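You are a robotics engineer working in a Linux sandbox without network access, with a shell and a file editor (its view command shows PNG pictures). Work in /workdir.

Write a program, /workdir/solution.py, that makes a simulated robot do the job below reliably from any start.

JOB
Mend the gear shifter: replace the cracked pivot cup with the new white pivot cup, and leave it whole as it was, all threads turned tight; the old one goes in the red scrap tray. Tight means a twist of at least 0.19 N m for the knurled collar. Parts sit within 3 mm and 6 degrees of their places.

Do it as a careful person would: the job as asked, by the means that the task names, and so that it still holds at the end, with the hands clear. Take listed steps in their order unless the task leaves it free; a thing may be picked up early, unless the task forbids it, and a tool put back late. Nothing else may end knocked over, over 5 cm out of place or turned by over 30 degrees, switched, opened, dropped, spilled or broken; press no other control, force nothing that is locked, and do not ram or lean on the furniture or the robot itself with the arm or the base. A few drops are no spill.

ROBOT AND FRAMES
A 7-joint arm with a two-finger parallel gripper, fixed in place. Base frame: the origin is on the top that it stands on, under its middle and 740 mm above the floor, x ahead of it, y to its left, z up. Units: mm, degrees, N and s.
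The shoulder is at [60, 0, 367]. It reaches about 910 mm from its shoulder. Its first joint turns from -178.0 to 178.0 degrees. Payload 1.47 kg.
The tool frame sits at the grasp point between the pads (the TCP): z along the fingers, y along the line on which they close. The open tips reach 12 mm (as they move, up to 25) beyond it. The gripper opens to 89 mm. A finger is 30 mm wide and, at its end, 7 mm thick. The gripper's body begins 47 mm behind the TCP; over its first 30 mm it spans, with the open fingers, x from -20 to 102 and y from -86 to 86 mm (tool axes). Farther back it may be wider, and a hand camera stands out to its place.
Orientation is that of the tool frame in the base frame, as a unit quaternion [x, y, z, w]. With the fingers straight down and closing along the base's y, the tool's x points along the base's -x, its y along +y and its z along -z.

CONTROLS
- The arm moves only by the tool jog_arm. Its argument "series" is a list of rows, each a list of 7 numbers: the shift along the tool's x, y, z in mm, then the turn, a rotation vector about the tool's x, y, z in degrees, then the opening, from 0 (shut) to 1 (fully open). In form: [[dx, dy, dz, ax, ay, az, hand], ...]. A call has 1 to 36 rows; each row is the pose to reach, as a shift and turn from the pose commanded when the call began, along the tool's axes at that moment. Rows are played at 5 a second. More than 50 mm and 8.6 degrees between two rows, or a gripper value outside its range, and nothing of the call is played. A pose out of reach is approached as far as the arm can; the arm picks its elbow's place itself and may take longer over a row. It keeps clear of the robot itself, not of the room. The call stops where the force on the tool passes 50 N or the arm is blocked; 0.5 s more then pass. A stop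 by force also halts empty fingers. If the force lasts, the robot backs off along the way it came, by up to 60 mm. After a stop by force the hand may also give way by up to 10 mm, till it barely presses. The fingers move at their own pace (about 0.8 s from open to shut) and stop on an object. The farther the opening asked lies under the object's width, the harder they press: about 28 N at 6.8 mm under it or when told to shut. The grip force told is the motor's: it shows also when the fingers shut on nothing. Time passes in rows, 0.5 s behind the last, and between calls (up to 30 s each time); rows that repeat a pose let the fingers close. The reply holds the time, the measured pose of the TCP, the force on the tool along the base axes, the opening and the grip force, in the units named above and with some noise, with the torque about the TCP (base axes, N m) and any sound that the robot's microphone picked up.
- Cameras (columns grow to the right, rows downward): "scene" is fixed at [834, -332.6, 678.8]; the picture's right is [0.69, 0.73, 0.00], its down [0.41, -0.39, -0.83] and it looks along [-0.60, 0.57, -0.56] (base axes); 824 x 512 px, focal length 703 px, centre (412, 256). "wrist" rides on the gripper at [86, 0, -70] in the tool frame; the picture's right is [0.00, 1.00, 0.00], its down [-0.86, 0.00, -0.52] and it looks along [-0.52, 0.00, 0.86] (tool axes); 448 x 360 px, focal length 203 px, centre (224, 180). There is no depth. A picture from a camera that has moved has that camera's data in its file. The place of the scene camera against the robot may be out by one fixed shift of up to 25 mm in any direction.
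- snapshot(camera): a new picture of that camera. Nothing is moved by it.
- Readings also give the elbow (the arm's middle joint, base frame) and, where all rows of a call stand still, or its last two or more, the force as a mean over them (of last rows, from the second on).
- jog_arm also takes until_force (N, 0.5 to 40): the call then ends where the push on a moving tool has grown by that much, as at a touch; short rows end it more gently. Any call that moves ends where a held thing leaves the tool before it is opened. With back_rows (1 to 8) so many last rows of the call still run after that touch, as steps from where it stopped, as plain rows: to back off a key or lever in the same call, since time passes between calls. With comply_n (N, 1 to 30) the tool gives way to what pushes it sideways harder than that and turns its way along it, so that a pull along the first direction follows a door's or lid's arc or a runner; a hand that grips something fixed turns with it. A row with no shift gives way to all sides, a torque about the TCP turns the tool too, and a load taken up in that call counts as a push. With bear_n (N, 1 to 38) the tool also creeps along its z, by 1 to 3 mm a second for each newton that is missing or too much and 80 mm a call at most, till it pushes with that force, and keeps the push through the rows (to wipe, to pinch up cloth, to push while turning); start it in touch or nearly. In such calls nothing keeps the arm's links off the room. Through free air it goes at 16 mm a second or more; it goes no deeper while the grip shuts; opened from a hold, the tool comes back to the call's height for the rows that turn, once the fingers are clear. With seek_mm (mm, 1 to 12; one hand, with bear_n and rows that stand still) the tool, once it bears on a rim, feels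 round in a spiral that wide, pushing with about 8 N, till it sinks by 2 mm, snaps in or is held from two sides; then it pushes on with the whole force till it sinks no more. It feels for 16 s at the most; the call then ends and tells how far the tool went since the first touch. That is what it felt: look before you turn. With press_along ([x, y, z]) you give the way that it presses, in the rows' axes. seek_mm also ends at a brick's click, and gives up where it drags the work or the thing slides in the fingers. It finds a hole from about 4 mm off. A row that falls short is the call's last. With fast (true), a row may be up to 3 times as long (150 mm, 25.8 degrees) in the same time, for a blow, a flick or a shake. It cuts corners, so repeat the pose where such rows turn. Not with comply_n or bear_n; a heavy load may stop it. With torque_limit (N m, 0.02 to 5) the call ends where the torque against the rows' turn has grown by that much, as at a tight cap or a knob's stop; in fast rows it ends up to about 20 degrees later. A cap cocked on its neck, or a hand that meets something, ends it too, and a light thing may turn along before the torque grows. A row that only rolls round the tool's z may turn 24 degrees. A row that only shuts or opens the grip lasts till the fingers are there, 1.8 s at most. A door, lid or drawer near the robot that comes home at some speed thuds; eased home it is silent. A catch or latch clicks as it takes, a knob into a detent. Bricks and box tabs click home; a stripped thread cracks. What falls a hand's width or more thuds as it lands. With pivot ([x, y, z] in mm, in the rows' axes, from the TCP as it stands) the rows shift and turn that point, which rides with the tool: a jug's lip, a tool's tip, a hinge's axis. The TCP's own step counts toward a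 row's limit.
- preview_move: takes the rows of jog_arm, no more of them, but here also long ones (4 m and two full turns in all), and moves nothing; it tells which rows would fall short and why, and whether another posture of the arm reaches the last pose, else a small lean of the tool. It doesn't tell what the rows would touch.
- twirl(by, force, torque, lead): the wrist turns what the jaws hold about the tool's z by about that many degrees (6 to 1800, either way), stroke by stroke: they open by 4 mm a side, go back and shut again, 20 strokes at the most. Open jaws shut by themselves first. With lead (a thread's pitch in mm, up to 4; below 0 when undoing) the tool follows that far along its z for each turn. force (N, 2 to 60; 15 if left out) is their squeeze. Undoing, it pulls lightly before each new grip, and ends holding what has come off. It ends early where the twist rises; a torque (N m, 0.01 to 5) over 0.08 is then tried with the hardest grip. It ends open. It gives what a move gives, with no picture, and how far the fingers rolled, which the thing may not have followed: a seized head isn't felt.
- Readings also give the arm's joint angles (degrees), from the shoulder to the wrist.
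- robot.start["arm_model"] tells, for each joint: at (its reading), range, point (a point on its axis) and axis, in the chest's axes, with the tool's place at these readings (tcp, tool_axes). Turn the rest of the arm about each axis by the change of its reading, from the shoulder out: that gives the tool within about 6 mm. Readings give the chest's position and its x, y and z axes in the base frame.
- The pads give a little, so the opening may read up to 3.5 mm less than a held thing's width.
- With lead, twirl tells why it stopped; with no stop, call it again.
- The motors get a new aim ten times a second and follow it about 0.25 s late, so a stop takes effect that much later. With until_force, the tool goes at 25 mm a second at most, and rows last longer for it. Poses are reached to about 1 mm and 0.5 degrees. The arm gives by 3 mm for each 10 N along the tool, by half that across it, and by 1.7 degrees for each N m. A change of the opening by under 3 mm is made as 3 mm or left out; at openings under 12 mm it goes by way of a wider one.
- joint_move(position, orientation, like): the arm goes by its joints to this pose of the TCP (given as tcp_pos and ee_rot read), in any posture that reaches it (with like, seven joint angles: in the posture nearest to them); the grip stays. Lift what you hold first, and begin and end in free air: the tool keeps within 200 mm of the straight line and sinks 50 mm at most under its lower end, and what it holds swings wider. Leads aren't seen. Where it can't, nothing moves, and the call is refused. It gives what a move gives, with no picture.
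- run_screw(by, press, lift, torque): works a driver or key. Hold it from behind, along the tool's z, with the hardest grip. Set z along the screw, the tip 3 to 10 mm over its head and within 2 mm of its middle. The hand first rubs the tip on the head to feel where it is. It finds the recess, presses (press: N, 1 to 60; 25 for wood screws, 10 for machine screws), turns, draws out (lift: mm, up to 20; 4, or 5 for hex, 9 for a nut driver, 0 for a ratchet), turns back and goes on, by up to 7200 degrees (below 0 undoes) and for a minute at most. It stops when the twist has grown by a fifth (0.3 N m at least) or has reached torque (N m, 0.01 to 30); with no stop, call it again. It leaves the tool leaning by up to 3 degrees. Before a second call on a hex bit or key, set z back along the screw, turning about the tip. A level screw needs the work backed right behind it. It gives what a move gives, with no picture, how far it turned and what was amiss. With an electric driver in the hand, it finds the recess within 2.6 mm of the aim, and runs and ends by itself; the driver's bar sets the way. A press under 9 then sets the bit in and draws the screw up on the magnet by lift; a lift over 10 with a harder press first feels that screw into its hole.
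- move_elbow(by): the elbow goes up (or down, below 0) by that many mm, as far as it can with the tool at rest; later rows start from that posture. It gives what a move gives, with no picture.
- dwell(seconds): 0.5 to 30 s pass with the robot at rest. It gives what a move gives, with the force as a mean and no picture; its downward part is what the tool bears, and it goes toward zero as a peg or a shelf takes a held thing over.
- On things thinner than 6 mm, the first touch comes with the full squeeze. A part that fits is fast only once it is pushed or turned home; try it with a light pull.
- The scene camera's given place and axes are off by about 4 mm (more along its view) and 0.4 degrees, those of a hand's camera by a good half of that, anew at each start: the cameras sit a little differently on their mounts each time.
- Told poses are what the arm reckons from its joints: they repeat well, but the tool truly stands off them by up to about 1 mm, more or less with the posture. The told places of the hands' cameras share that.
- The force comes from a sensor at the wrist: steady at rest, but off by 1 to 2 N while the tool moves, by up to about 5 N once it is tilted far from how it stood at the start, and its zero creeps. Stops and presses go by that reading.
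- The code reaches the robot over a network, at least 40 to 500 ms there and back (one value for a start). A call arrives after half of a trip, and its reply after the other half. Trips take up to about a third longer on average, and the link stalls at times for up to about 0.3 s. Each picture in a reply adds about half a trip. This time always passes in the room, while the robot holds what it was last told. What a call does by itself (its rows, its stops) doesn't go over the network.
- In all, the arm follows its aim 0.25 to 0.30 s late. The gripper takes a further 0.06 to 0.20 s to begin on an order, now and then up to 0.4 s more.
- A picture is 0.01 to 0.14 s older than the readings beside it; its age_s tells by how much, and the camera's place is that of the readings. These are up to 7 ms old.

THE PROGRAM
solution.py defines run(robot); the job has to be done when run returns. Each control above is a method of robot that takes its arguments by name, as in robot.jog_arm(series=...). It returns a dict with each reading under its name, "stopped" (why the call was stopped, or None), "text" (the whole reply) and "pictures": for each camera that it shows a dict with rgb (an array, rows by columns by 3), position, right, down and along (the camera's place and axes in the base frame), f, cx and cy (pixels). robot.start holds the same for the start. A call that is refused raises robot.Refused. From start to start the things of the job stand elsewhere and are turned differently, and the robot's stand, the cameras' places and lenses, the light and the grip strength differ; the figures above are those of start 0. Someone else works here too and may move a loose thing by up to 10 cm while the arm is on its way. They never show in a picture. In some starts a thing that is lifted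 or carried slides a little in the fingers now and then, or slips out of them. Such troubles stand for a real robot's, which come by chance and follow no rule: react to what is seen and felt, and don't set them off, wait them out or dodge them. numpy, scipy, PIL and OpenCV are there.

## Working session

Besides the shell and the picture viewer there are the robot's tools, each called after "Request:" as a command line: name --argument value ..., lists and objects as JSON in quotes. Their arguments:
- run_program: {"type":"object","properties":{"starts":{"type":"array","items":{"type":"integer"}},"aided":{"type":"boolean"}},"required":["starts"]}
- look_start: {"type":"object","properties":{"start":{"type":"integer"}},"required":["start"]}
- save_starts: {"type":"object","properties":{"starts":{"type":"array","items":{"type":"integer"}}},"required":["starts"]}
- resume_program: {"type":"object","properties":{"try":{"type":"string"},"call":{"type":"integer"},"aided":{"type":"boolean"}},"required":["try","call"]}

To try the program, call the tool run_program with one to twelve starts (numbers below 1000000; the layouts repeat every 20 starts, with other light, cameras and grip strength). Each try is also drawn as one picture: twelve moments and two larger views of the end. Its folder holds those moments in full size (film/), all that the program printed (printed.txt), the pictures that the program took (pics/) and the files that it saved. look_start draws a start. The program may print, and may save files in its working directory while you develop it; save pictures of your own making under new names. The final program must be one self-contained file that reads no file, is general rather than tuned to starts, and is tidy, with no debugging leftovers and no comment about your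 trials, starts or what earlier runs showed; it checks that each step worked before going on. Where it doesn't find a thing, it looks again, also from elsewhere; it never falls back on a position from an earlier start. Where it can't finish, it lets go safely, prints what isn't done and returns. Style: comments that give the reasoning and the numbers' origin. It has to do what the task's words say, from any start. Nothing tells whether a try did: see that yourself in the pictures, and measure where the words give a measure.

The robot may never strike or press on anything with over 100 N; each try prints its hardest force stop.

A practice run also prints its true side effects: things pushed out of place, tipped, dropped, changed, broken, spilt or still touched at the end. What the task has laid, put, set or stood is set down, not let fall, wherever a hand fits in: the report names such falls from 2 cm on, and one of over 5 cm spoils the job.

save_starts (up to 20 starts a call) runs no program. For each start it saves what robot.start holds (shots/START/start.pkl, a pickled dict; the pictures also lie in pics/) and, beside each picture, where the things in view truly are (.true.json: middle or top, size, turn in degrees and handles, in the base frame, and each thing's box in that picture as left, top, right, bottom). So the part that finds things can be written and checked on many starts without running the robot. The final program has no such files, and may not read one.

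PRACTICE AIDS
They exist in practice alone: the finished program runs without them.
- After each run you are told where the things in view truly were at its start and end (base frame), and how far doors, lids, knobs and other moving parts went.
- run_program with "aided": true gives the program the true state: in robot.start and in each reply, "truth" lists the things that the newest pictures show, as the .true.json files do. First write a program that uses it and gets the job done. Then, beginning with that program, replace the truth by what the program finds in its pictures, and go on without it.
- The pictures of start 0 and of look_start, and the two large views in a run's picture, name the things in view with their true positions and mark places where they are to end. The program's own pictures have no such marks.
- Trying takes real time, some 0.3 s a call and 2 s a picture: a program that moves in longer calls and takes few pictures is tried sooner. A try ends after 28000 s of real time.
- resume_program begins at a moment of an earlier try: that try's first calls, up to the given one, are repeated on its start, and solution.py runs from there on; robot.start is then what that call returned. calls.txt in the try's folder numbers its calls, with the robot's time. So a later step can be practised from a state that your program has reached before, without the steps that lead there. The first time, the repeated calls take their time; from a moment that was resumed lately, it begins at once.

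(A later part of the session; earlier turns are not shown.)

```bash
cd /workdir/dev; f() { awk -v a="#$2 " -v b="#$3 " 'index($0,a)==1{p=1} p{print} index($0,b)==1{exit}' ../runs/$1/log.txt | sed -e 's/the commanded pose.*//' -e 's/the force on the tool //' -e 's/ t [0-9.]* / /' -e 's/jog_a//' | cut -c1-190; }; declare -f f > f.sh; echo 101; f 018_start101 425 452; echo 102; f 018_start102 149 190
```

```text
101
#425 snap 69 wrist
   PLAN ([435.2, 33.3, 131.0], 'roll 100', [0.0, 0.0, 0.0]) tight 0 0.1s
   PLAN [131, 0] tight 0 0.1s
#426   [435.2, 32.9, 130.9] yaw 85 lean -0 -0 F [0.5, 0.0, -0.2] Tz 0.02 w 19.9 0.1 q [17, 6, -12, 148, 3, 26, 98]
#427 joint  [435.2, 33.0, 130.9] yaw 85 lean -0 -0 F [0.4, 0.1, -0.2] Tz 0.01 w 19.9 0.1 q [10, 6, -5, 148, 1, 26, 99]
#428 snap 70 wrist
   FIT dust boot 3 views [533.7, 19.6, 29.3] tilt 0.0 yaw 0 q 0.81
   PLAN ([533.7, 19.6, 160.3], 'roll 100', [0.0, 0.0, 0.0]) tight 0 0.0s
   PLAN [217, 0] tight 0 0.0s
#429   [534.2, 19.1, 217.2] yaw 82 lean -0 -0 F [0.3, -0.1, -0.3] Tz 0.01 w 19.9 0.0 q [8, 10, -6, 125, 2, 46, 99]
#430 joint  [533.5, 20.0, 217.0] yaw 83 lean -0 -0 F [0.2, -0.1, -0.3] Tz 0.01 w 19.9 0.2 q [3, 9, 0, 125, 0, 46, 100]
#431   [534.1, 19.7, 160.5] yaw 82 lean -0 -0 F [0.3, 0.0, -0.2] Tz 0.0 w 19.9 0.1 q [3, 16, 0, 127, 0, 37, 100]
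#432 snap 71 wrist
   PLAN ([533.7, 19.6, 160.3], 'roll 0', [0.0, 0.0, 0.0]) tight 0 0.0s
   PLAN [160, 0] tight 0 0.1s
#433   [534.1, 19.6, 160.7] yaw -177 lean 0 -0 F [0.2, -0.1, -0.4] Tz 0.01 w 19.9 0.0 q [-10, 16, 13, 127, -6, 37, 4]
#434 joint  [533.7, 19.0, 159.9] yaw -178 lean 0 -0 F [0.4, -0.3, -0.4] Tz 0.01 w 19.9 0.0 q [2, 16, 0, 127, 0, 37, 0]
#435 snap 72 wrist
   PLAN ([533.7, 19.6, 160.3], 'roll -100', [0.0, 0.0, 0.0]) tight 0 0.1s
   PLAN [160, 0] tight 0 0.1s
#436   [533.7, 19.9, 160.7] yaw -78 lean 0 -0 F [0.3, -0.1, -0.3] Tz 0.02 w 19.9 0.1 q [-12, 16, 15, 127, -7, 37, -95]
#437 joint  [533.5, 19.7, 160.5] yaw -78 lean 0 0 F [0.3, -0.2, -0.4] Tz 0.0 w 19.9 0.0 q [1, 16, 1, 127, -1, 37, -99]
#438 snap 73 wrist
   FIT dust boot 3 views [534.1, 19.6, 28.3] tilt 0.0 yaw 0 q 0.94
  < inspect True [534.1, 19.6, 28.3] tilt 0.0 yaw 0
  < search None [534.1, 19.6, 28.3] tilt 0.0 yaw 0
  > pick dust boot
#439   [533.6, 20.0, 160.4] yaw -78 lean 0 -0 F [0.3, -0.11, -0.36] Tz 0.0 w 74.0 0.2 q [1, 16, 2, 127, -1, 37, -99]
   PLAN ([534.1, 19.6, 54.3], 'roll -15', [0.0, 0.0, 0.0]) tight 1 0.4s
   PLAN [160, 0] tight 0 0.1s
#440   [534.3, 19.5, 160.1] yaw -163 lean 0 0 F [0.4, 0.1, -0.2] Tz 0.01 w 74.0 0.1 q [12, 16, -10, 127, 5, 37, -19]
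#441 joint  [534.3, 19.6, 160.1] yaw -162 lean 0 0 F [0.4, -0.1, -0.2] Tz 0.0 w 74.0 0.2 q [5, 16, -2, 127, 2, 37, -16]
#442   [533.9, 19.5, 121.0] yaw -162 lean -0 0 F [0.4, 0.0, -0.3] Tz 0.02 w 74.0 0.1 q [2, 21, 0, 128, 0, 31, -15]
#443 snap 74 wrist
   FIT dust boot 1 views [534.4, 19.3, 28.3] tilt 0.0 yaw 0 q 0.82
#444   [534.1, 19.4, 121.1] yaw -163 lean -0 0 F [0.4, 0.0, -0.2] Tz 0.02 w 74.0 0.1 q [2, 21, 0, 128, 0, 31, -15]
#445  {'until_force': 4} [534.6, 19.3, 54.7] yaw -163 lean -0 0 F [0.4, 0.1, -0.3] Tz 0.01 w 74.0 0.1 q [2, 32, 0, 126, 0, 22, -15]
#446 snap 75 wrist
   FIT dust boot 1 views [533.7, 19.3, 28.3] tilt 0.0 yaw 0 q 0.64
#447   [534.2, 19.3, 54.7] yaw -163 lean -0 0 F [0.4, 0.1, -0.1] Tz 0.01 w 74.0 0.1 q [2, 31, 0, 126, 0, 22, -15]
#448   [534.5, 19.7, 56.4] yaw -163 lean -0 0 F [0.27, 0.54, 2.72] Tz 0.0 w 48.8 21.2 q [2, 31, 0, 127, 0, 22, -15]
#449  {'until_force': 15} [533.4, 19.3, 114.2] yaw -163 lean -0 -0 F [0.4, -0.1, -0.6] Tz 0.0 w 48.8 21.0 q [2, 22, 0, 128, 0, 30, -15]
   PLAN ([330.1, 90.7, 126.0], 'roll 0', [0.0, 0.0, 0.0]) tight 0 0.1s
   PLAN [217, 0] tight 7 0.9s
#450   [333.1, 89.2, 220.8] yaw -161 lean -1 1 F [5.2, -6.0, 5.3] Tz 0.0 w 48.4 20.7 q [12, -28, 7, 162, 4, 45, -3]
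#451 joint  [333.1, 90.3, 221.1] yaw -161 lean -1 1 F [5.3, -4.9, 4.9] Tz 0.0 w 48.8 21.5 q [18, -28, 1, 162, 0, 45, 0]
  > lower
#452   [333.0, 90.7, 221.2] yaw -161 lean -0 1 F [5.0, -4.09, 5.04] Tz 0.0 w 48.8 21.1 q [18, -28, 1, 162, 0, 45, 0]
102
#149   [407.1, 42.0, 249.7] yaw -173 lean 0 0 F [-0.27, -0.11, -0.14] Tz 0.01 w 0.0 18.1 q [7, -17, 0, 148, 0, 49, 0]
#150 dwell {'seconds': 1.0} [407.0, 42.0, 249.7] yaw -173 lean 0 0 F [-0.27, -0.13, -0.16] Tz 0.01 w 0.0 18.1 q [7, -17, 0, 148, 0, 49, 0]
>>> Attempt 1 failed: the part slipped out of the fingers.
  > regroup
#151   [407.0, 42.0, 249.7] yaw -173 lean 0 0 F [-0.29, -0.11, -0.14] Tz 0.01 w 20.1 0.1 q [7, -17, 0, 148, 0, 49, 0]
#152   [407.0, 42.0, 249.7] yaw -173 lean 0 0 F [-0.27, -0.13, -0.13] Tz 0.0 w 20.1 0.0 q [7, -17, 0, 148, 0, 49, 0]
#153 dwell {'seconds': 3} [407.0, 42.0, 249.7] yaw -173 lean 0 0 F [-0.26, -0.11, -0.14] Tz 0.0 w 20.1 0.1 q [7, -17, 0, 148, 0, 49, 0]
  > search lever
  > inspect lever
   PLAN ([407.0, 42.0, 174.2], 'roll -100', [0.0, 0.0, 0.0]) tight 5 0.1s
   PLAN [250, 0] tight 0 0.1s
#154   [406.8, 42.3, 249.6] yaw -73 lean -0 -0 F [-0.2, -0.1, -0.1] Tz 0.01 w 20.1 0.1 q [21, -18, -14, 148, -6, 49, -96]
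#155 joint  [406.9, 42.3, 249.6] yaw -73 lean 0 0 F [0.0, 0.0, 0.1] Tz 0.01 w 20.1 0.2 q [10, -17, -3, 148, -1, 49, -99]
#156   [414.0, 41.5, 196.9] yaw -73 lean 0 1 F [-0.2, 0.3, 2.1] Tz -0.02 w 20.1 0.0 q [10, -8, -4, 150, 0, 39, -101] stops so far: 1, the hardest at 51 N stopped in row 4: passed its limit a
#157 dwell {'seconds': 1.0} [413.9, 41.5, 197.2] yaw -73 lean 0 0 F [0.2, 0.15, 1.52] Tz 0.0 w 22.8 0.0 q [10, -9, -4, 150, 0, 38, -100] stops so far: 1, the hardest at 51 N
>>> Attempt 2 failed: the arm fell short (stopped in row 4: passed its limit at 51 N (the readings are from after the stop); 
  > regroup
#158   [413.6, 41.0, 197.4] yaw -73 lean -0 1 F [0.08, 0.13, 2.29] Tz 0.0 w 42.9 0.1 q [10, -9, -4, 150, 0, 39, -101] stops so far: 1, the hardest at 51 N
#159   [413.3, 41.5, 214.5] yaw -73 lean -0 0 F [-0.3, 0.0, -0.5] Tz 0.0 w 42.9 0.1 q [10, -12, -4, 150, 0, 42, -100] stops so far: 1, the hardest at 51 N
  > review
   PLAN [480, 0] tight 0 0.0s
#160   [395.3, 43.3, 480.0] yaw -23 lean -0 -0 F [-0.2, 0.4, 0.3] Tz 0.01 w 42.9 0.1 q [20, -27, -10, 117, -4, 89, -145] stops so far: 1, the hardest at 51 N
#161 joint  [397.4, 41.9, 480.3] yaw -23 lean -0 -0 F [0.0, 0.3, 0.1] Tz 0.0 w 42.9 0.1 q [7, -26, 0, 116, 0, 89, -150] stops so far: 1, the hardest at 51 N
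#162 snap 23 wrist
      T shift lever [384.0, 43.0, 109.0] -9.0 10 [43.0, 175.0]
      T blue seat ring [385.0, 43.0, 107.0] -8.0 17 [96.0, 119.0]
      T cracked pivot cup [380.0, 40.0, 82.0] -8.0 4 [65.0, 98.0]
#163   [397.0, 42.0, 480.1] yaw -83 lean 0 -0 F [-0.4, -0.1, -0.1] Tz 0.0 w 42.9 0.0 q [-3, -26, 8, 116, 3, 89, -93] stops so far: 1, the hardest at 51 N
#164 snap 24 wrist
#165   [396.8, 42.5, 480.0] yaw -143 lean 0 -0 F [0.0, 0.1, -0.1] Tz 0.01 w 42.9 0.0 q [-16, -27, 17, 116, 8, 90, -38] stops so far: 1, the hardest at 51 N
#166 snap 25 wrist
#167   [397.3, 41.9, 480.0] yaw 157 lean 0 -0 F [0.6, 0.0, 0.2] Tz -0.01 w 42.9 0.0 q [-29, -30, 26, 116, 12, 91, 17] stops so far: 1, the hardest at 51 N
#168 snap 26 wrist
#169   [397.4, 42.6, 479.6] yaw 97 lean 0 0 F [-0.1, -0.1, -0.3] Tz 0.0 w 42.9 0.0 q [-44, -34, 35, 116, 19, 93, 70] stops so far: 1, the hardest at 51 N
#170 snap 27 wrist
#171   [397.1, 42.9, 480.5] yaw 37 lean 0 0 F [-0.1, 0.0, 0.0] Tz 0.0 w 42.9 0.0 q [-59, -42, 42, 115, 26, 98, 121] stops so far: 1, the hardest at 51 N
#172 snap 28 wrist
   FIT scrap tray 6 views [62.0, 309.9, 0.0] tilt 0.0 yaw 0 q 0.82
   FIT lever holder 6 views [650.5, 59.7, 0.0] tilt 0.0 yaw -1 q 0.82
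   FIT dust boot 6 views [376.1, 211.3, 0.0] tilt 0.0 yaw -13 q 0.92
   FIT collar 6 views [636.6, 210.7, 0.0] tilt 0.0 yaw 13 q 0.79
   FIT lever 6 views [380.2, 39.9, 0.0] tilt 0.0 yaw 0 q 0.38
   FIT white cup 6 views [541.1, 142.5, 0.0] tilt 0.0 yaw 0 q 0.65
  > pick lever
#173   [397.2, 42.8, 480.4] yaw 37 lean 0 0 F [-0.15, 0.01, -0.03] Tz 0.0 w 32.7 0.0 q [-59, -41, 42, 115, 26, 98, 121] stops so far: 1, the hardest at 51 N
   PLAN ([417.8, 43.3, 101.8], 'roll 0', [-0.0, -33.0, -0.0]) tight 55 4.7s
   PLAN [480, 0] tight 0 0.2s
#174   [418.0, 43.3, 479.8] yaw -173 lean -0 -33 F [0.1, 0.8, 0.1] Tz 0.06 w 32.7 0.1 q [-25, 8, 36, 83, -3, 123, 4] stops so far: 1, the hardest at 51 N
#175 joint  [417.4, 43.3, 480.3] yaw -173 lean 0 -33 F [0.2, 0.5, 0.1] Tz 0.03 w 32.7 0.1 q [6, 7, 1, 83, 0, 123, 0] stops so far: 1, the hardest at 51 N
#176   [418.3, 43.3, 183.4] yaw -173 lean 0 -33 F [0.5, 0.8, 0.5] Tz 0.07 w 32.7 0.0 q [5, 18, 2, 119, 0, 76, 0] stops so far: 1, the hardest at 51 N
#177 snap 29 wrist
   FIT lever 1 views [414.4, 34.1, 0.0] tilt 0.0 yaw 0 q 0.07
  > search lever
  > inspect lever
   PLAN ([407.0, 42.0, 174.2], 'roll -100', [0.0, 0.0, 0.0]) tight 3 0.0s
   PLAN [218, 0] tight 0 0.1s
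#178   [407.1, 42.1, 218.2] yaw -73 lean -0 0 F [0.6, -0.1, -0.3] Tz 0.0 w 32.7 0.1 q [12, -13, -6, 150, -2, 43, -99] stops so far: 1, the hardest at 51 N
#179 joint  [407.1, 41.9, 218.3] yaw -73 lean -0 0 F [-0.2, -0.2, -0.4] Tz 0.0 w 32.7 0.0 q [7, -13, 0, 150, 0, 43, -100] stops so far: 1, the hardest at 51 N
#180   [405.3, 41.4, 175.4] yaw -73 lean 1 0 F [-5.0, -2.0, 4.5] Tz 0.06 w 34.3 3.3 q [8, -6, -1, 152, 0, 35, -100] stops so far: 1, the hardest at 51 N
#181 snap 30 wrist
      T shift lever [385.0, 43.0, 109.0] -9.0 11 [42.0, 175.0]
      T blue seat ring [385.0, 43.0, 107.0] -8.0 18 [95.0, 120.0]
      T cracked pivot cup [380.0, 40.0, 82.0] -8.0 5 [65.0, 98.0]
   PLAN ([407.0, 42.0, 174.2], 'roll 0', [0.0, 0.0, 0.0]) tight 3 0.0s
   PLAN [209, 0] tight 0 0.1s
#182   [407.1, 41.7, 209.4] yaw -173 lean 0 0 F [-0.3, -0.3, 0.0] Tz 0.0 w 32.7 0.0 q [-3, -12, 10, 151, 4, 41, -3] stops so far: 1, the hardest at 51 N
#183 joint  [407.1, 41.6, 209.4] yaw -173 lean 0 0 F [-0.2, 0.1, -0.2] Tz 0.0 w 32.7 0.0 q [7, -12, 0, 151, 0, 41, 0] stops so far: 1, the hardest at 51 N
#184   [407.0, 42.0, 174.1] yaw -173 lean 0 0 F [0.0, -0.3, 0.0] Tz 0.01 w 32.7 0.0 q [6, -6, 0, 153, 0, 33, 0] stops so far: 1, the hardest at 51 N
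#185 snap 31 wrist
      T shift lever [384.0, 43.0, 109.0] -11.0 11 [42.0, 175.0]
      T blue seat ring [385.0, 43.0, 107.0] -10.0 17 [95.0, 119.0]
   PLAN ([407.0, 42.0, 174.2], 'roll 100', [0.0, 0.0, 0.0]) tight 3 0.1s
   PLAN [209, 0] tight 0 0.1s
#186   [406.9, 41.8, 209.1] yaw 87 lean 0 0 F [-0.1, 0.0, -0.2] Tz 0.0 w 32.7 0.1 q [-5, -12, 12, 151, 4, 41, 97] stops so far: 1, the hardest at 51 N
#187 joint  [407.0, 41.7, 209.3] yaw 87 lean 0 0 F [-0.2, -0.1, -0.1] Tz 0.0 w 32.7 0.0 q [6, -12, 0, 151, 0, 41, 100] stops so far: 1, the hardest at 51 N
#188   [411.8, 42.1, 196.7] yaw 87 lean -1 -1 F [0.6, 0.5, 4.2] Tz -0.01 w 34.3 0.1 q [6, -9, 0, 150, 2, 39, 98] stops so far: 2, the hardest at 51 N stopped in row 2: passed its limit at 51
#189 dwell {'seconds': 1.0} [411.6, 42.4, 195.9] yaw 87 lean -0 -1 F [0.06, 0.54, 4.08] Tz -0.02 w 38.9 0.7 q [6, -9, 0, 151, 1, 38, 98] stops so far: 2, the hardest at 51 N
>>> Attempt 3 failed: the arm fell short (stopped in row 2: passed its limit at 51 N (the readings are from after the stop); 
  > regroup
#190   [411.7, 42.7, 196.6] yaw 87 lean -0 -1 F [-0.24, -0.11, 0.06] Tz 0.0 w 58.4 0.0 q [6, -9, 0, 150, 1, 39, 99] stops so far: 2, the hardest at 51 N
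```

```bash
cd /workdir/dev; . ./f.sh; echo 118; f 018_start118 136 150; echo 114;  f 018_start114 134 140; grep -A3 "< search" ../runs/018_start114/log.txt | head -8 | cut -c1-200; echo 108; awk '/^#338 /{p=1} p' ../runs/018_start108/log.txt | grep "FIT\|  [<>] \|>>>\| T rubber\|snap" | head -64 | cut -c1-120 | paste - - 
```

```text
118
#136 joint  [613.9, 283.7, 216.5] yaw 107 lean -0 0 F [-0.1, -0.4, -0.2] Tz 0.0 w 19.9 0.1 q [27, 36, 1, 86, -1, 59, 101]
#137   [614.1, 284.1, 127.2] yaw 107 lean -0 0 F [-0.1, -0.4, -0.4] Tz 0.0 w 19.9 0.0 q [27, 43, 0, 88, 0, 48, 101]
#138 snap 21 wrist
   PLAN ([614.1, 283.7, 128.0], 'roll 0', [0.0, 0.0, 0.0]) tight 3 0.1s
   PLAN [198, 0] tight 0 0.2s
#139   [613.6, 283.6, 198.3] yaw -153 lean -0 0 F [-0.1, -0.6, -0.1] Tz 0.0 w 19.9 0.1 q [13, 38, 18, 87, -13, 57, 8]
#140 joint  [614.0, 283.7, 198.4] yaw -153 lean 0 0 F [0.0, -0.4, -0.1] Tz -0.01 w 19.9 0.0 q [26, 37, 1, 86, -1, 57, 0]
#141   [614.5, 283.9, 128.2] yaw -153 lean 0 -0 F [0.0, -0.4, -0.1] Tz 0.0 w 19.9 0.1 q [26, 43, 1, 88, -1, 49, 0]
#142 snap 22 wrist
   PLAN ([614.1, 283.7, 178.0], 'roll -100', [0.0, 0.0, 0.0]) tight 0 0.1s
   PLAN [178, 0] tight 0 0.1s
#143   [614.6, 283.1, 177.9] yaw -53 lean -0 -0 F [-0.2, -0.3, 0.0] Tz 0.0 w 19.9 0.1 q [11, 40, 20, 87, -16, 55, -91]
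#144 joint  [614.5, 283.4, 177.6] yaw -53 lean -0 0 F [0.1, -0.3, 0.1] Tz 0.0 w 19.9 0.0 q [27, 39, 0, 87, 0, 54, -100]
#145 snap 23 wrist
   FIT collar 3 views [613.1, 283.8, 0.5] tilt 0.0 yaw 0 q 0.76
  < inspect True [613.3, 283.4, 36.0] tilt 180.0 yaw 25
  < search None [613.3, 283.4, 36.0] tilt 180.0 yaw 25
  > pick collar
#146   [614.4, 283.4, 178.3] yaw -53 lean -0 0 F [-0.11, -0.3, 0.05] Tz 0.0 w 71.2 0.1 q [27, 38, 0, 87, 0, 54, -100]
   PLAN ([620.6, 275.4, 43.8], 'roll 74', [0.0, -33.0, 0.0]) tight 10 1.0s
   PLAN [178, -100] tight 1 0.4s
#147   [620.7, 275.1, 178.0] yaw 132 lean -0 -33 F [0.5, -0.6, -0.1] Tz -0.01 w 71.2 0.1 q [26, 54, -18, 64, 43, 84, 48]
#148 joint  [620.8, 275.5, 178.2] yaw 132 lean -0 -33 F [0.5, -0.4, 0.0] Tz 0.0 w 71.2 0.2 q [15, 52, 1, 66, 29, 79, 54]
#149   [620.6, 275.7, 103.9] yaw 132 lean -0 -33 F [0.4, -0.6, 0.2] Tz -0.01 w 71.2 0.1 q [15, 60, 1, 66, 30, 73, 51]
#150 snap 24 wrist
114
#134   [262.7, -135.1, 111.3] yaw 146 lean -0 -0 F [0.09, 0.13, 0.13] Tz 0.0 w 51.2 0.0 q [-34, -11, 0, 174, 0, 16, 0]
#135   [262.7, -135.1, 111.3] yaw 146 lean -0 -0 F [0.07, 0.15, 0.28] Tz 0.0 w 29.9 27.8 q [-34, -11, 0, 174, 0, 16, 0]
#136  {'until_force': 15} [262.2, -134.8, 170.8] yaw 146 lean -0 -0 F [-0.3, 0.3, -0.3] Tz 0.0 w 29.9 28.4 q [-34, -29, 0, 173, 0, 36, 0]
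   PLAN ([246.6, 264.2, 49.0], 'roll 0', [0.0, 0.0, 0.0]) tight 17 5.2s
   PLAN [272, 0] tight 2 0.4s
#137   [249.0, 196.7, 201.7] yaw -134 lean -0 -1 F [-0.1, -0.3, -0.3] Tz 0.0 w 0.0 22.7 q [21, -30, 28, 165, 19, 45, -14] heard: thud stopped in row 22: the held thing left the tool; 
#138 dwell {'seconds': 1.0} [249.4, 197.1, 202.2] yaw -134 lean -0 -0 F [0.06, 0.07, -0.02] Tz 0.0 w 0.0 22.2 q [21, -30, 28, 165, 19, 45, -14]
>>> Attempt 1 failed: the part slipped out of the fingers.
  > regroup
#139   [249.4, 197.1, 202.1] yaw -134 lean -0 -0 F [0.03, 0.09, -0.01] Tz 0.0 w 20.0 0.0 q [21, -30, 28, 165, 19, 45, -14]
#140   [248.9, 197.0, 215.1] yaw -134 lean -0 -0 F [0.1, -0.2, -0.2] Tz 0.0 w 20.0 0.0 q [22, -33, 27, 164, 19, 48, -14]
  < search None [281.0, 202.1, 0.0] tilt 0.0 yaw -14
  > pick cracked cup
#154 jog_a  t 344.5 [249.2, 196.6, 124.7] yaw -34 lean -0 -0 F [0.03, 0.19, 0.19] Tz 0.01 w 50.7 0.0 q [47, -10, 0, 169, -1, 20, -100]
   PLAN none
108
>>> Attempt 1 failed: the part slipped out of the fingers.	  > regroup
  > search dust boot	  > inspect dust boot
#345 snap 46 wrist	      T rubber dust boot [211.0, -491.0, 35.0] -88.0 46 [-3.0, 73.0]
#349 snap 47 wrist	#353 snap 48 wrist
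   FIT dust boot 3 views [252.4, -488.2, -6.1] tilt 90.0 yaw 150 q 0.41	  < inspect False [52.5, -450.3, 0.0] tilt 0.0 yaw 0
#356 snap 49 wrist	#358 snap 50 wrist
#360 snap 51 wrist	   FIT dust boot 3 views [231.3, -481.6, 28.1] tilt 90.0 yaw -146 q 0.68
  > inspect dust boot	#364 snap 52 wrist
#367 snap 53 wrist	#370 snap 54 wrist
   FIT dust boot 3 views [222.2, -491.5, 16.7] tilt 0.0 yaw 0 q 0.73	  < inspect True [226.8, -492.0, 19.8] tilt 45.4 yaw 174
  < search None [226.8, -492.0, 19.8] tilt 45.4 yaw 174	  > pick dust boot
#375 snap 55 wrist	   FIT dust boot 1 views [226.3, -491.8, 19.8] tilt 45.4 yaw 175 q 0.83
#378 snap 56 wrist	   FIT dust boot 1 views [225.8, -492.1, 19.8] tilt 45.4 yaw 175 q 0.78
#387 snap 57 wrist	      T rubber dust boot [214.0, -493.0, 35.0] -89.0 46 [-2.0, 72.0]
   FIT dust boot 1 views [229.1, -493.9, 19.8] tilt 45.4 yaw 176 q 0.82	#390 snap 58 wrist
   FIT dust boot 1 views [228.8, -493.9, 19.8] tilt 45.4 yaw 176 q 0.79	#399 snap 59 wrist
      T rubber dust boot [216.0, -494.0, 35.0] -90.0 46 [-3.0, 73.0]	   FIT dust boot 1 views [230.8, -495.0, 19.8] tilt 45.4 yaw 175 q 0.81
#402 snap 60 wrist	   FIT dust boot 1 views [230.5, -495.3, 19.8] tilt 45.4 yaw 175 q 0.78
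#411 snap 61 wrist	      T rubber dust boot [220.0, -496.0, 35.0] -89.0 45 [-2.0, 72.0]
   FIT dust boot 1 views [234.6, -496.6, 19.8] tilt 45.4 yaw 178 q 0.80	#414 snap 62 wrist
   FIT dust boot 1 views [234.5, -496.4, 19.8] tilt 45.4 yaw 178 q 0.77	#423 snap 63 wrist
      T rubber dust boot [222.0, -497.0, 35.0] -89.0 45 [-2.0, 72.0]	   FIT dust boot 1 views [236.9, -497.8, 19.8] tilt 45.4 yaw 177 q 0.79
#426 snap 64 wrist	   FIT dust boot 1 views [236.3, -498.3, 19.8] tilt 45.4 yaw 177 q 0.78
>>> Attempt 2 failed: the dust boot could not be gripped.	  > regroup
  > review	#435 snap 65 wrist
      T rubber dust boot [224.0, -499.0, 35.0] -88.0 45 [-2.0, 72.0]	#437 snap 66 wrist
#439 snap 67 wrist	#441 snap 68 wrist
#443 snap 69 wrist	#445 snap 70 wrist
   FIT scrap tray 6 views [260.0, -62.3, 0.0] tilt 0.0 yaw 89 q 0.76	   FIT lever holder 6 views [10.3, -650.4, 0.0] tilt 0.0 yaw 89 q 0.82
   FIT dust boot 6 views [240.6, -500.7, 19.9] tilt 45.4 yaw 178 q 0.38	   FIT cracked cup 6 views [278.0, -81.6, 4.0] tilt 0.0 yaw 109 q 0.62
  > pick dust boot	#450 snap 71 wrist
   FIT dust boot 1 views [239.6, -499.1, 19.8] tilt 45.4 yaw 179 q 0.77	#453 snap 72 wrist
```

```bash
cd /workdir/dev && wc -l p*.py && cat p1_geom.py p2_arm.py
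```

```text
  151 p1_geom.py
  244 p2_arm.py
  466 p3_vision.py
  414 p4_place.py
  358 p5_job.py
    9 probe.py
 1642 total
"""Mend the gear shifter: swap the cracked pivot cup for the new white one.

Units are mm, degrees and N; places are in the robot's base frame unless a name says otherwise.
"""
import copy

import cv2
import numpy as np
from scipy import ndimage
from scipy.optimize import minimize
from scipy.spatial.transform import Rotation

UP = np.array([0.0, 0.0, 1.0])
FINGERS_DOWN = np.diag([-1.0, 1.0, -1.0])


class Failed(Exception):
    """An attempt at a step went wrong; the message says how."""


class NoRoom(Failed):
    """None of the hand poses or ways that were weighed is both clear and in reach."""


# ------------------------------------------------------------------------------------- geometry

def turn(vector):
    """Rotation matrix of a rotation vector in degrees."""
    return cv2.Rodrigues(np.radians(np.asarray(vector, float)))[0]


def turn_vector(matrix):
    return Rotation.from_matrix(matrix).as_rotvec(degrees=True)


def about_z(angle):
    return turn([0, 0, angle])


def turn_between(a, b):
    """The shortest rotation that takes the unit vector a to the unit vector b."""
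    cross = np.cross(a, b)
    sine = np.linalg.norm(cross)
    if sine < 1e-9:
        return np.eye(3) if a @ b > 0 else turn([180, 0, 0])
    return turn(cross / sine * np.degrees(np.arctan2(sine, a @ b)))


def unit(v):
    return v / np.maximum(np.linalg.norm(v, axis=-1, keepdims=True), 1e-9)


def bearing(v):
    return float(np.degrees(np.arctan2(v[1], v[0])))


def heading(angle):
    return about_z(angle)[:, 0]


def wrap(angle):
    return (angle + 180) % 360 - 180


def at_height(point, z):
    return np.array([point[0], point[1], z], float)


def flat_distance(a, b):
    return float(np.hypot(a[0] - b[0], a[1] - b[1]))


def hand_axes(yaw, lean=0.0):
    """Fingers down, turned about the vertical, then leaning about the line on which they close."""
    return about_z(yaw) @ FINGERS_DOWN @ turn([0, lean, 0])


def yaw_and_lean(axes):
    """Inverse of hand_axes; the lean is a rotation vector in the upright tool's axes."""
    upright = turn_between(axes[:, 2], -UP) @ axes
    return bearing(-upright[:, 0]), turn_vector(upright.T @ axes)


def ramp(value, zero, one):
    return np.clip((value - zero) / (one - zero), 0, 1)


class Pose:
    """A place and three axes (the matrix's columns)."""

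    def __init__(self, origin, axes=np.eye(3)):
        self.origin, self.axes = np.array(origin, float), axes
        self.axis = axes[:, 2]

    def apply(self, points):
        return np.asarray(points) @ self.axes.T + self.origin

    def local(self, points):
        return (points - self.origin) @ self.axes

    def __matmul__(self, other):
        return Pose(self.apply(other.origin), self.axes @ other.axes)

    def inverse(self):
        return Pose(-self.origin @ self.axes, self.axes.T)

    def shifted(self, shift):
        return Pose(self.origin + shift, self.axes)

    def raised(self, height):
        return self.shifted(height * UP)

    def turned(self, rotation, pivot):
        return Pose(pivot + rotation @ (self.origin - pivot), rotation @ self.axes)


# Obstacles are functions from points to their distance (below zero inside).

def box(centre, half, axes=np.eye(3)):
    centre, half = np.array(centre, float), np.array(half, float)

    def distance(points):
        d = np.abs((points - centre) @ axes) - half
        return np.linalg.norm(np.maximum(d, 0), axis=-1) + np.minimum(d.max(axis=-1), 0)
    return distance


def cylinder(foot, axis, radius, length):
    centre = np.array(foot, float) + axis * length / 2

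    def distance(points):
        along = (points - centre) @ axis
        across = np.linalg.norm(points - centre - along[..., None] * axis, axis=-1)
        d = np.stack([across - radius, np.abs(along) - length / 2], -1)
        return np.linalg.norm(np.maximum(d, 0), axis=-1) + np.minimum(d.max(axis=-1), 0)
    return distance


def distance_to(obstacles, points):
    return np.min([obstacle(points) for obstacle in obstacles], axis=0)


def table_top(points):
    return points[..., 2]


def box_skin(low, high, spacing=20):
    """Points spread over the faces of a box."""
    ticks = [np.linspace(a, b, int(np.ceil((b - a) / spacing)) + 1) for a, b in zip(low, high)]
    grid = np.stack(np.meshgrid(*ticks), -1).reshape(-1, 3)
    return grid[(np.isclose(grid, low) | np.isclose(grid, high)).any(axis=1)]


# ------------------------------------------------------------------------------------ the robot

FULL_OPENING = 89.0
SHOULDER = np.array([60.0, 0.0, 367.0])
WRIST, WRIST_REACH = [0, 0, -275], 725      # in tool axes, and from the shoulder: by the arm's model
ELBOW_RADIUS = 78
ROLLS = range(-150, 151, 15)    # the last joint ends at 175; the rest is for the elbow's own drift


def finger_reach(opening):
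    """How far the tips stand beyond the TCP; felt by touching the table at these openings."""
    return float(np.interp(opening, [12, 30, 45, 57, 75, 89], [25.9, 25.7, 24.4, 22.8, 18.5, 13.1]))


def hand_boxes(opening):
    """Fingers, knuckles, body, side box, camera and its bracket as (low, high) in tool axes."""
    half, tip = opening / 2, finger_reach(opening)
    side = [((-15, half, tip - 18), (15, half + 8, tip)),
            ((-16, half, tip - 50), (16, half + 18, tip - 18)),
            ((-20, half, -90), (20, 62 + 0.27 * opening, -42))]
    mirrored = [((lo[0], -hi[1], lo[2]), (hi[0], -lo[1], hi[2])) for lo, hi in side]
    return side + mirrored + [((-20, -40, -77), (20, 40, -47)), ((-40, -62, -170), (40, 62, -77)),
                              ((-64, -22, -135), (-40, 22, -77)), ((68, -22, -100), (110, 22, -58)),
                              ((40, -10, -130), (80, 10, -85))]


def hand_skin(opening):
    return np.vstack([box_skin(low, high) for low, high in hand_boxes(opening)])


def hand_pose(place, roll, lean=0.0):
    """The roll is the hand's yaw against the arm's plane, counted like the last joint."""
    return Pose(place, hand_axes(bearing(place - SHOULDER) + 180 - roll, lean))


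def roll_of(pose):
    return wrap(bearing(pose.origin - SHOULDER) + 180 - yaw_and_lean(pose.axes)[0])


def overhead(pose, height):
    """That pose at another height, drawn in toward the shoulder where the arm would be too short."""
    pose = Pose(at_height(pose.origin, height), pose.axes)
    wrist = pose.apply(WRIST) - SHOULDER
    excess = np.hypot(*wrist[:2]) - np.sqrt(max((WRIST_REACH - 20) ** 2 - wrist[2] ** 2, 0))
    return pose.shifted(-max(excess, 0) * heading(bearing(wrist)))


def in_easy_reach(place, height):
    """The nearest point at that height where the upright hand can roll all round and the elbow
    stays over the robot's own stand."""
    radius = np.clip(flat_distance(place, SHOULDER), 340, 580)
    return at_height(SHOULDER + radius * heading(bearing(place - SHOULDER)), height)


def fractions(rows):
    count = max(int(np.ceil(rows)), 1)
    return np.arange(1, count + 1) / count


def between(start, end, step=30.0):
    """Poses on a straight way, at most `step` mm and 8 degrees (one row) apart."""
    shift, rotation = end.origin - start.origin, turn_vector(start.axes.T @ end.axes)
    return [Pose(start.origin + k * shift, start.axes @ turn(k * rotation))
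            for k in fractions(max(np.linalg.norm(shift) / step, np.linalg.norm(rotation) / 8))]


def through(stations):
    return [pose for start, end in zip(stations, stations[1:]) for pose in between(start, end)]


class Kinematics:
    """The arm's joints, from the model that the robot reports."""

    def __init__(self, start):
        model, chest = start["arm_model"], np.array(start["chest position"])
        self.zero = np.array(model["at"])
        self.low, self.high = np.array(model["range"]).T
        self.points = np.array(model["point"] + [model["tcp"]]) + chest
        self.axes = unit(np.array(model["axis"]))
        self.tool = Rotation.from_matrix(np.array(model["tool_axes"]).T).as_matrix()

    def forward(self, joints):
        """Points on the joints' axes (last: the TCP), those axes, and the tool's axes."""
        points, axes, tool = self.points.copy(), self.axes.copy(), self.tool
        for i, change in enumerate(joints - self.zero):
            r = turn(axes[i] * change)
            points[i + 1:] = (points[i + 1:] - points[i]) @ r.T + points[i]
            axes[i + 1:] = axes[i + 1:] @ r.T
            tool = r @ tool
        return points, axes, tool

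    def solve(self, pose):
        """Joints for a pose, with the elbow up; None if the arm can't take it with some leeway."""
        if np.linalg.norm(pose.apply(WRIST) - SHOULDER) > WRIST_REACH:
            return None
        azimuth, roll = bearing(pose.origin - SHOULDER), roll_of(pose)
        for swing in (0, 80, -80):
            joints = self._descend(np.array([azimuth, 10, 0, 130, swing, 40, roll - swing]), pose)
            if joints is not None and self.leeway(joints) > 0:
                return joints
        return None

    def _descend(self, joints, pose):
        radian = 200                                    # mm that weigh as much as one radian
        give = np.array([1, 1, 0.1, 1, 1, 1, 1])        # a stiff third joint keeps the elbow up
        for _ in range(40):
            points, axes, tool = self.forward(joints)
            error = np.r_[pose.origin - points[-1], radian * cv2.Rodrigues(pose.axes @ tool.T)[0].ravel()]
            if np.linalg.norm(error) < 0.5:
                return joints
            jacobian = np.hstack([np.cross(axes, points[-1] - points[:-1]), radian * axes]).T
            weighted = jacobian * give
            step = np.degrees(weighted.T @ np.linalg.solve(weighted @ jacobian.T + 30 * np.eye(6), error))
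            joints = joints + step * min(1, 20 / max(np.abs(step).max(), 1e-9))
        return None

    def leeway(self, joints):
        """How far a posture is from trouble, roughly in mm of the hand's travel: from a joint's
        end, and from an elbow or wrist that has swung over, which no jog brings back."""
        to_end = np.minimum(joints - self.low, self.high - joints).min()
        wrist_bend = min(joints[5], joints[5] * np.cos(np.radians(joints[4])))
        return min(5 * (to_end - 1), 2 * (wrist_bend + 20), 135 - abs(joints[4]), 90 - abs(joints[2]))

    def elbow(self, joints):
        return self.forward(joints)[0][2]

    def forearm(self, joints):
        """Centres and radii of balls that cover the forearm and the wrist."""
        points, axes, _ = self.forward(joints)
        centres = np.vstack([points[4] - np.outer([180, 120, 60, 0], axes[4]),
                             points[6] - np.outer([97, 48, 0], axes[6])])
        return centres, np.array([60, 60, 65, 62, 50, 48, 46])


class Arm:
    """The controls. `pose` is measured; `aim` is the commanded pose, from which a jog's rows start."""

    def __init__(self, robot):
        self.robot = robot
        self.held_width = None
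        self._read(robot.start)
        self.aim, self.opening = self.pose, self.width

    def _read(self, reply):
        self.pose = Pose(reply["tcp_pos"], Rotation.from_quat(reply["ee_rot"]).as_matrix())
        self.height = self.pose.origin[2]
        self.joints = np.array(reply["joint angles"])
        self.twist = reply["wrist_torque"][2]
        self.width, self.squeeze = reply["grip_width"], reply["grip_force"]
        return reply["stopped"] or ""

    def _check_hold(self):
        """Emptied fingers either fall shut or reach their opening and stop pressing."""
        if self.held_width is not None and (self.width < 0.5 * self.held_width or self.squeeze < 1):
            self.held_width = None
            raise Failed("the part slipped out of the fingers")

    def _play(self, poses, make_up=True, **options):
        rows, rotation, start = [], np.zeros(3), self.aim
        for pose in poses:
            short = turn_vector(start.axes.T @ pose.axes)
            rotation = min(short, short - 360 * unit(short), key=lambda r: np.linalg.norm(r - rotation))
            rows.append(np.r_[start.local(pose.origin), rotation, self.opening / FULL_OPENING].tolist())
        stopped = self._read(self.robot.jog_arm(series=rows, **options))
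        felt = "asked" in stopped or "bear_n" in options

        # The reason for a stop also says where the commanded pose now is.
        self.aim = poses[-1]
        if "row's line" in stopped:
            way = unit(self.aim.origin - start.origin)
            self.aim = self.aim.shifted(way * ((self.pose.origin - self.aim.origin) @ way))
        miss = np.linalg.norm(self.aim.origin - self.pose.origin)
        astray = miss > 6 or np.linalg.norm(turn_vector(self.aim.axes.T @ self.pose.axes)) > 4
        if astray or "bear_n" in options or "measured one" in stopped:
            self.aim = self.pose

        if "left the tool" in stopped and self.held_width is None:
            stopped = ""                                # a soft part gave way as the fingers shut
        if (stopped or astray) and not felt:
            if make_up and not stopped and miss < 15:
                return self._play(between(self.aim, poses[-1], 5), False, **options)
            if make_up and "blocked" in stopped:
                self._retreat([start] + poses)
            self.rest()
            raise Failed(f"the arm fell short ({stopped or 'out of reach'})")
        self._check_hold()
        return felt

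    def _retreat(self, way):
        """Go back a little along a way that was blocked, so that nothing stays pressed."""
        here = np.argmin([np.linalg.norm(pose.origin - self.pose.origin) for pose in way])
        self._play(between(self.aim, way[max(here - 2, 0)], 10), False)

    def follow(self, poses, **options):
        """Go through poses a row apart. True if a touch or twist that was asked for ended it."""
        return any(self._play(poses[first:first + 36], **options) for first in range(0, len(poses), 36))

    def line(self, pose, step=30.0, **options):
        return self.follow(between(self.aim, pose, step), **options)

    def to_height(self, z, **options):
        return self.line(self.aim.raised(z - self.aim.origin[2]), **options)

    def roll(self):
        return self.joints[6] + wrap(roll_of(self.aim) - self.joints[6])

    def roll_to(self, roll, lead=0.0, **options):
        """Turn about the fingers (clockwise for a growing roll), advancing `lead` mm a turn."""
        angle = roll - self.roll()
        return self.follow([self.aim @ Pose([0, 0, lead * k * angle / 360], about_z(k * angle))
                            for k in fractions(abs(angle) / 20)], **options)

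    def set_posture(self, pose, joints):
        """Go by the joints. False if the robot refuses, as it does where there is little room."""
        try:
            reply = self.robot.joint_move(position=pose.origin.tolist(), like=joints.tolist(),
                                          orientation=Rotation.from_matrix(pose.axes).as_quat().tolist())
        except self.robot.Refused:
            return False
        stopped = self._read(reply)
        self.aim = self.pose if stopped else pose
        if stopped:
            self.rest()
            raise Failed(f"the arm fell short ({stopped})")
        self._check_hold()
        return True

    def set_opening(self, opening):
        self.held_width = None
        self.opening = opening
        self._play([self.aim] * 2)

    def grip(self, width):
        """Shut the fingers; true if they stopped on something of about that width."""
        self.set_opening(0.0)
        if abs(self.width - width) < 7 and self.squeeze > 1:    # pads and rubber give a few mm
            self.held_width = self.width
        return self.held_width is not None

    def rest(self, seconds=1.0):
        self._read(self.robot.dwell(seconds=seconds))
        self._check_hold()
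```

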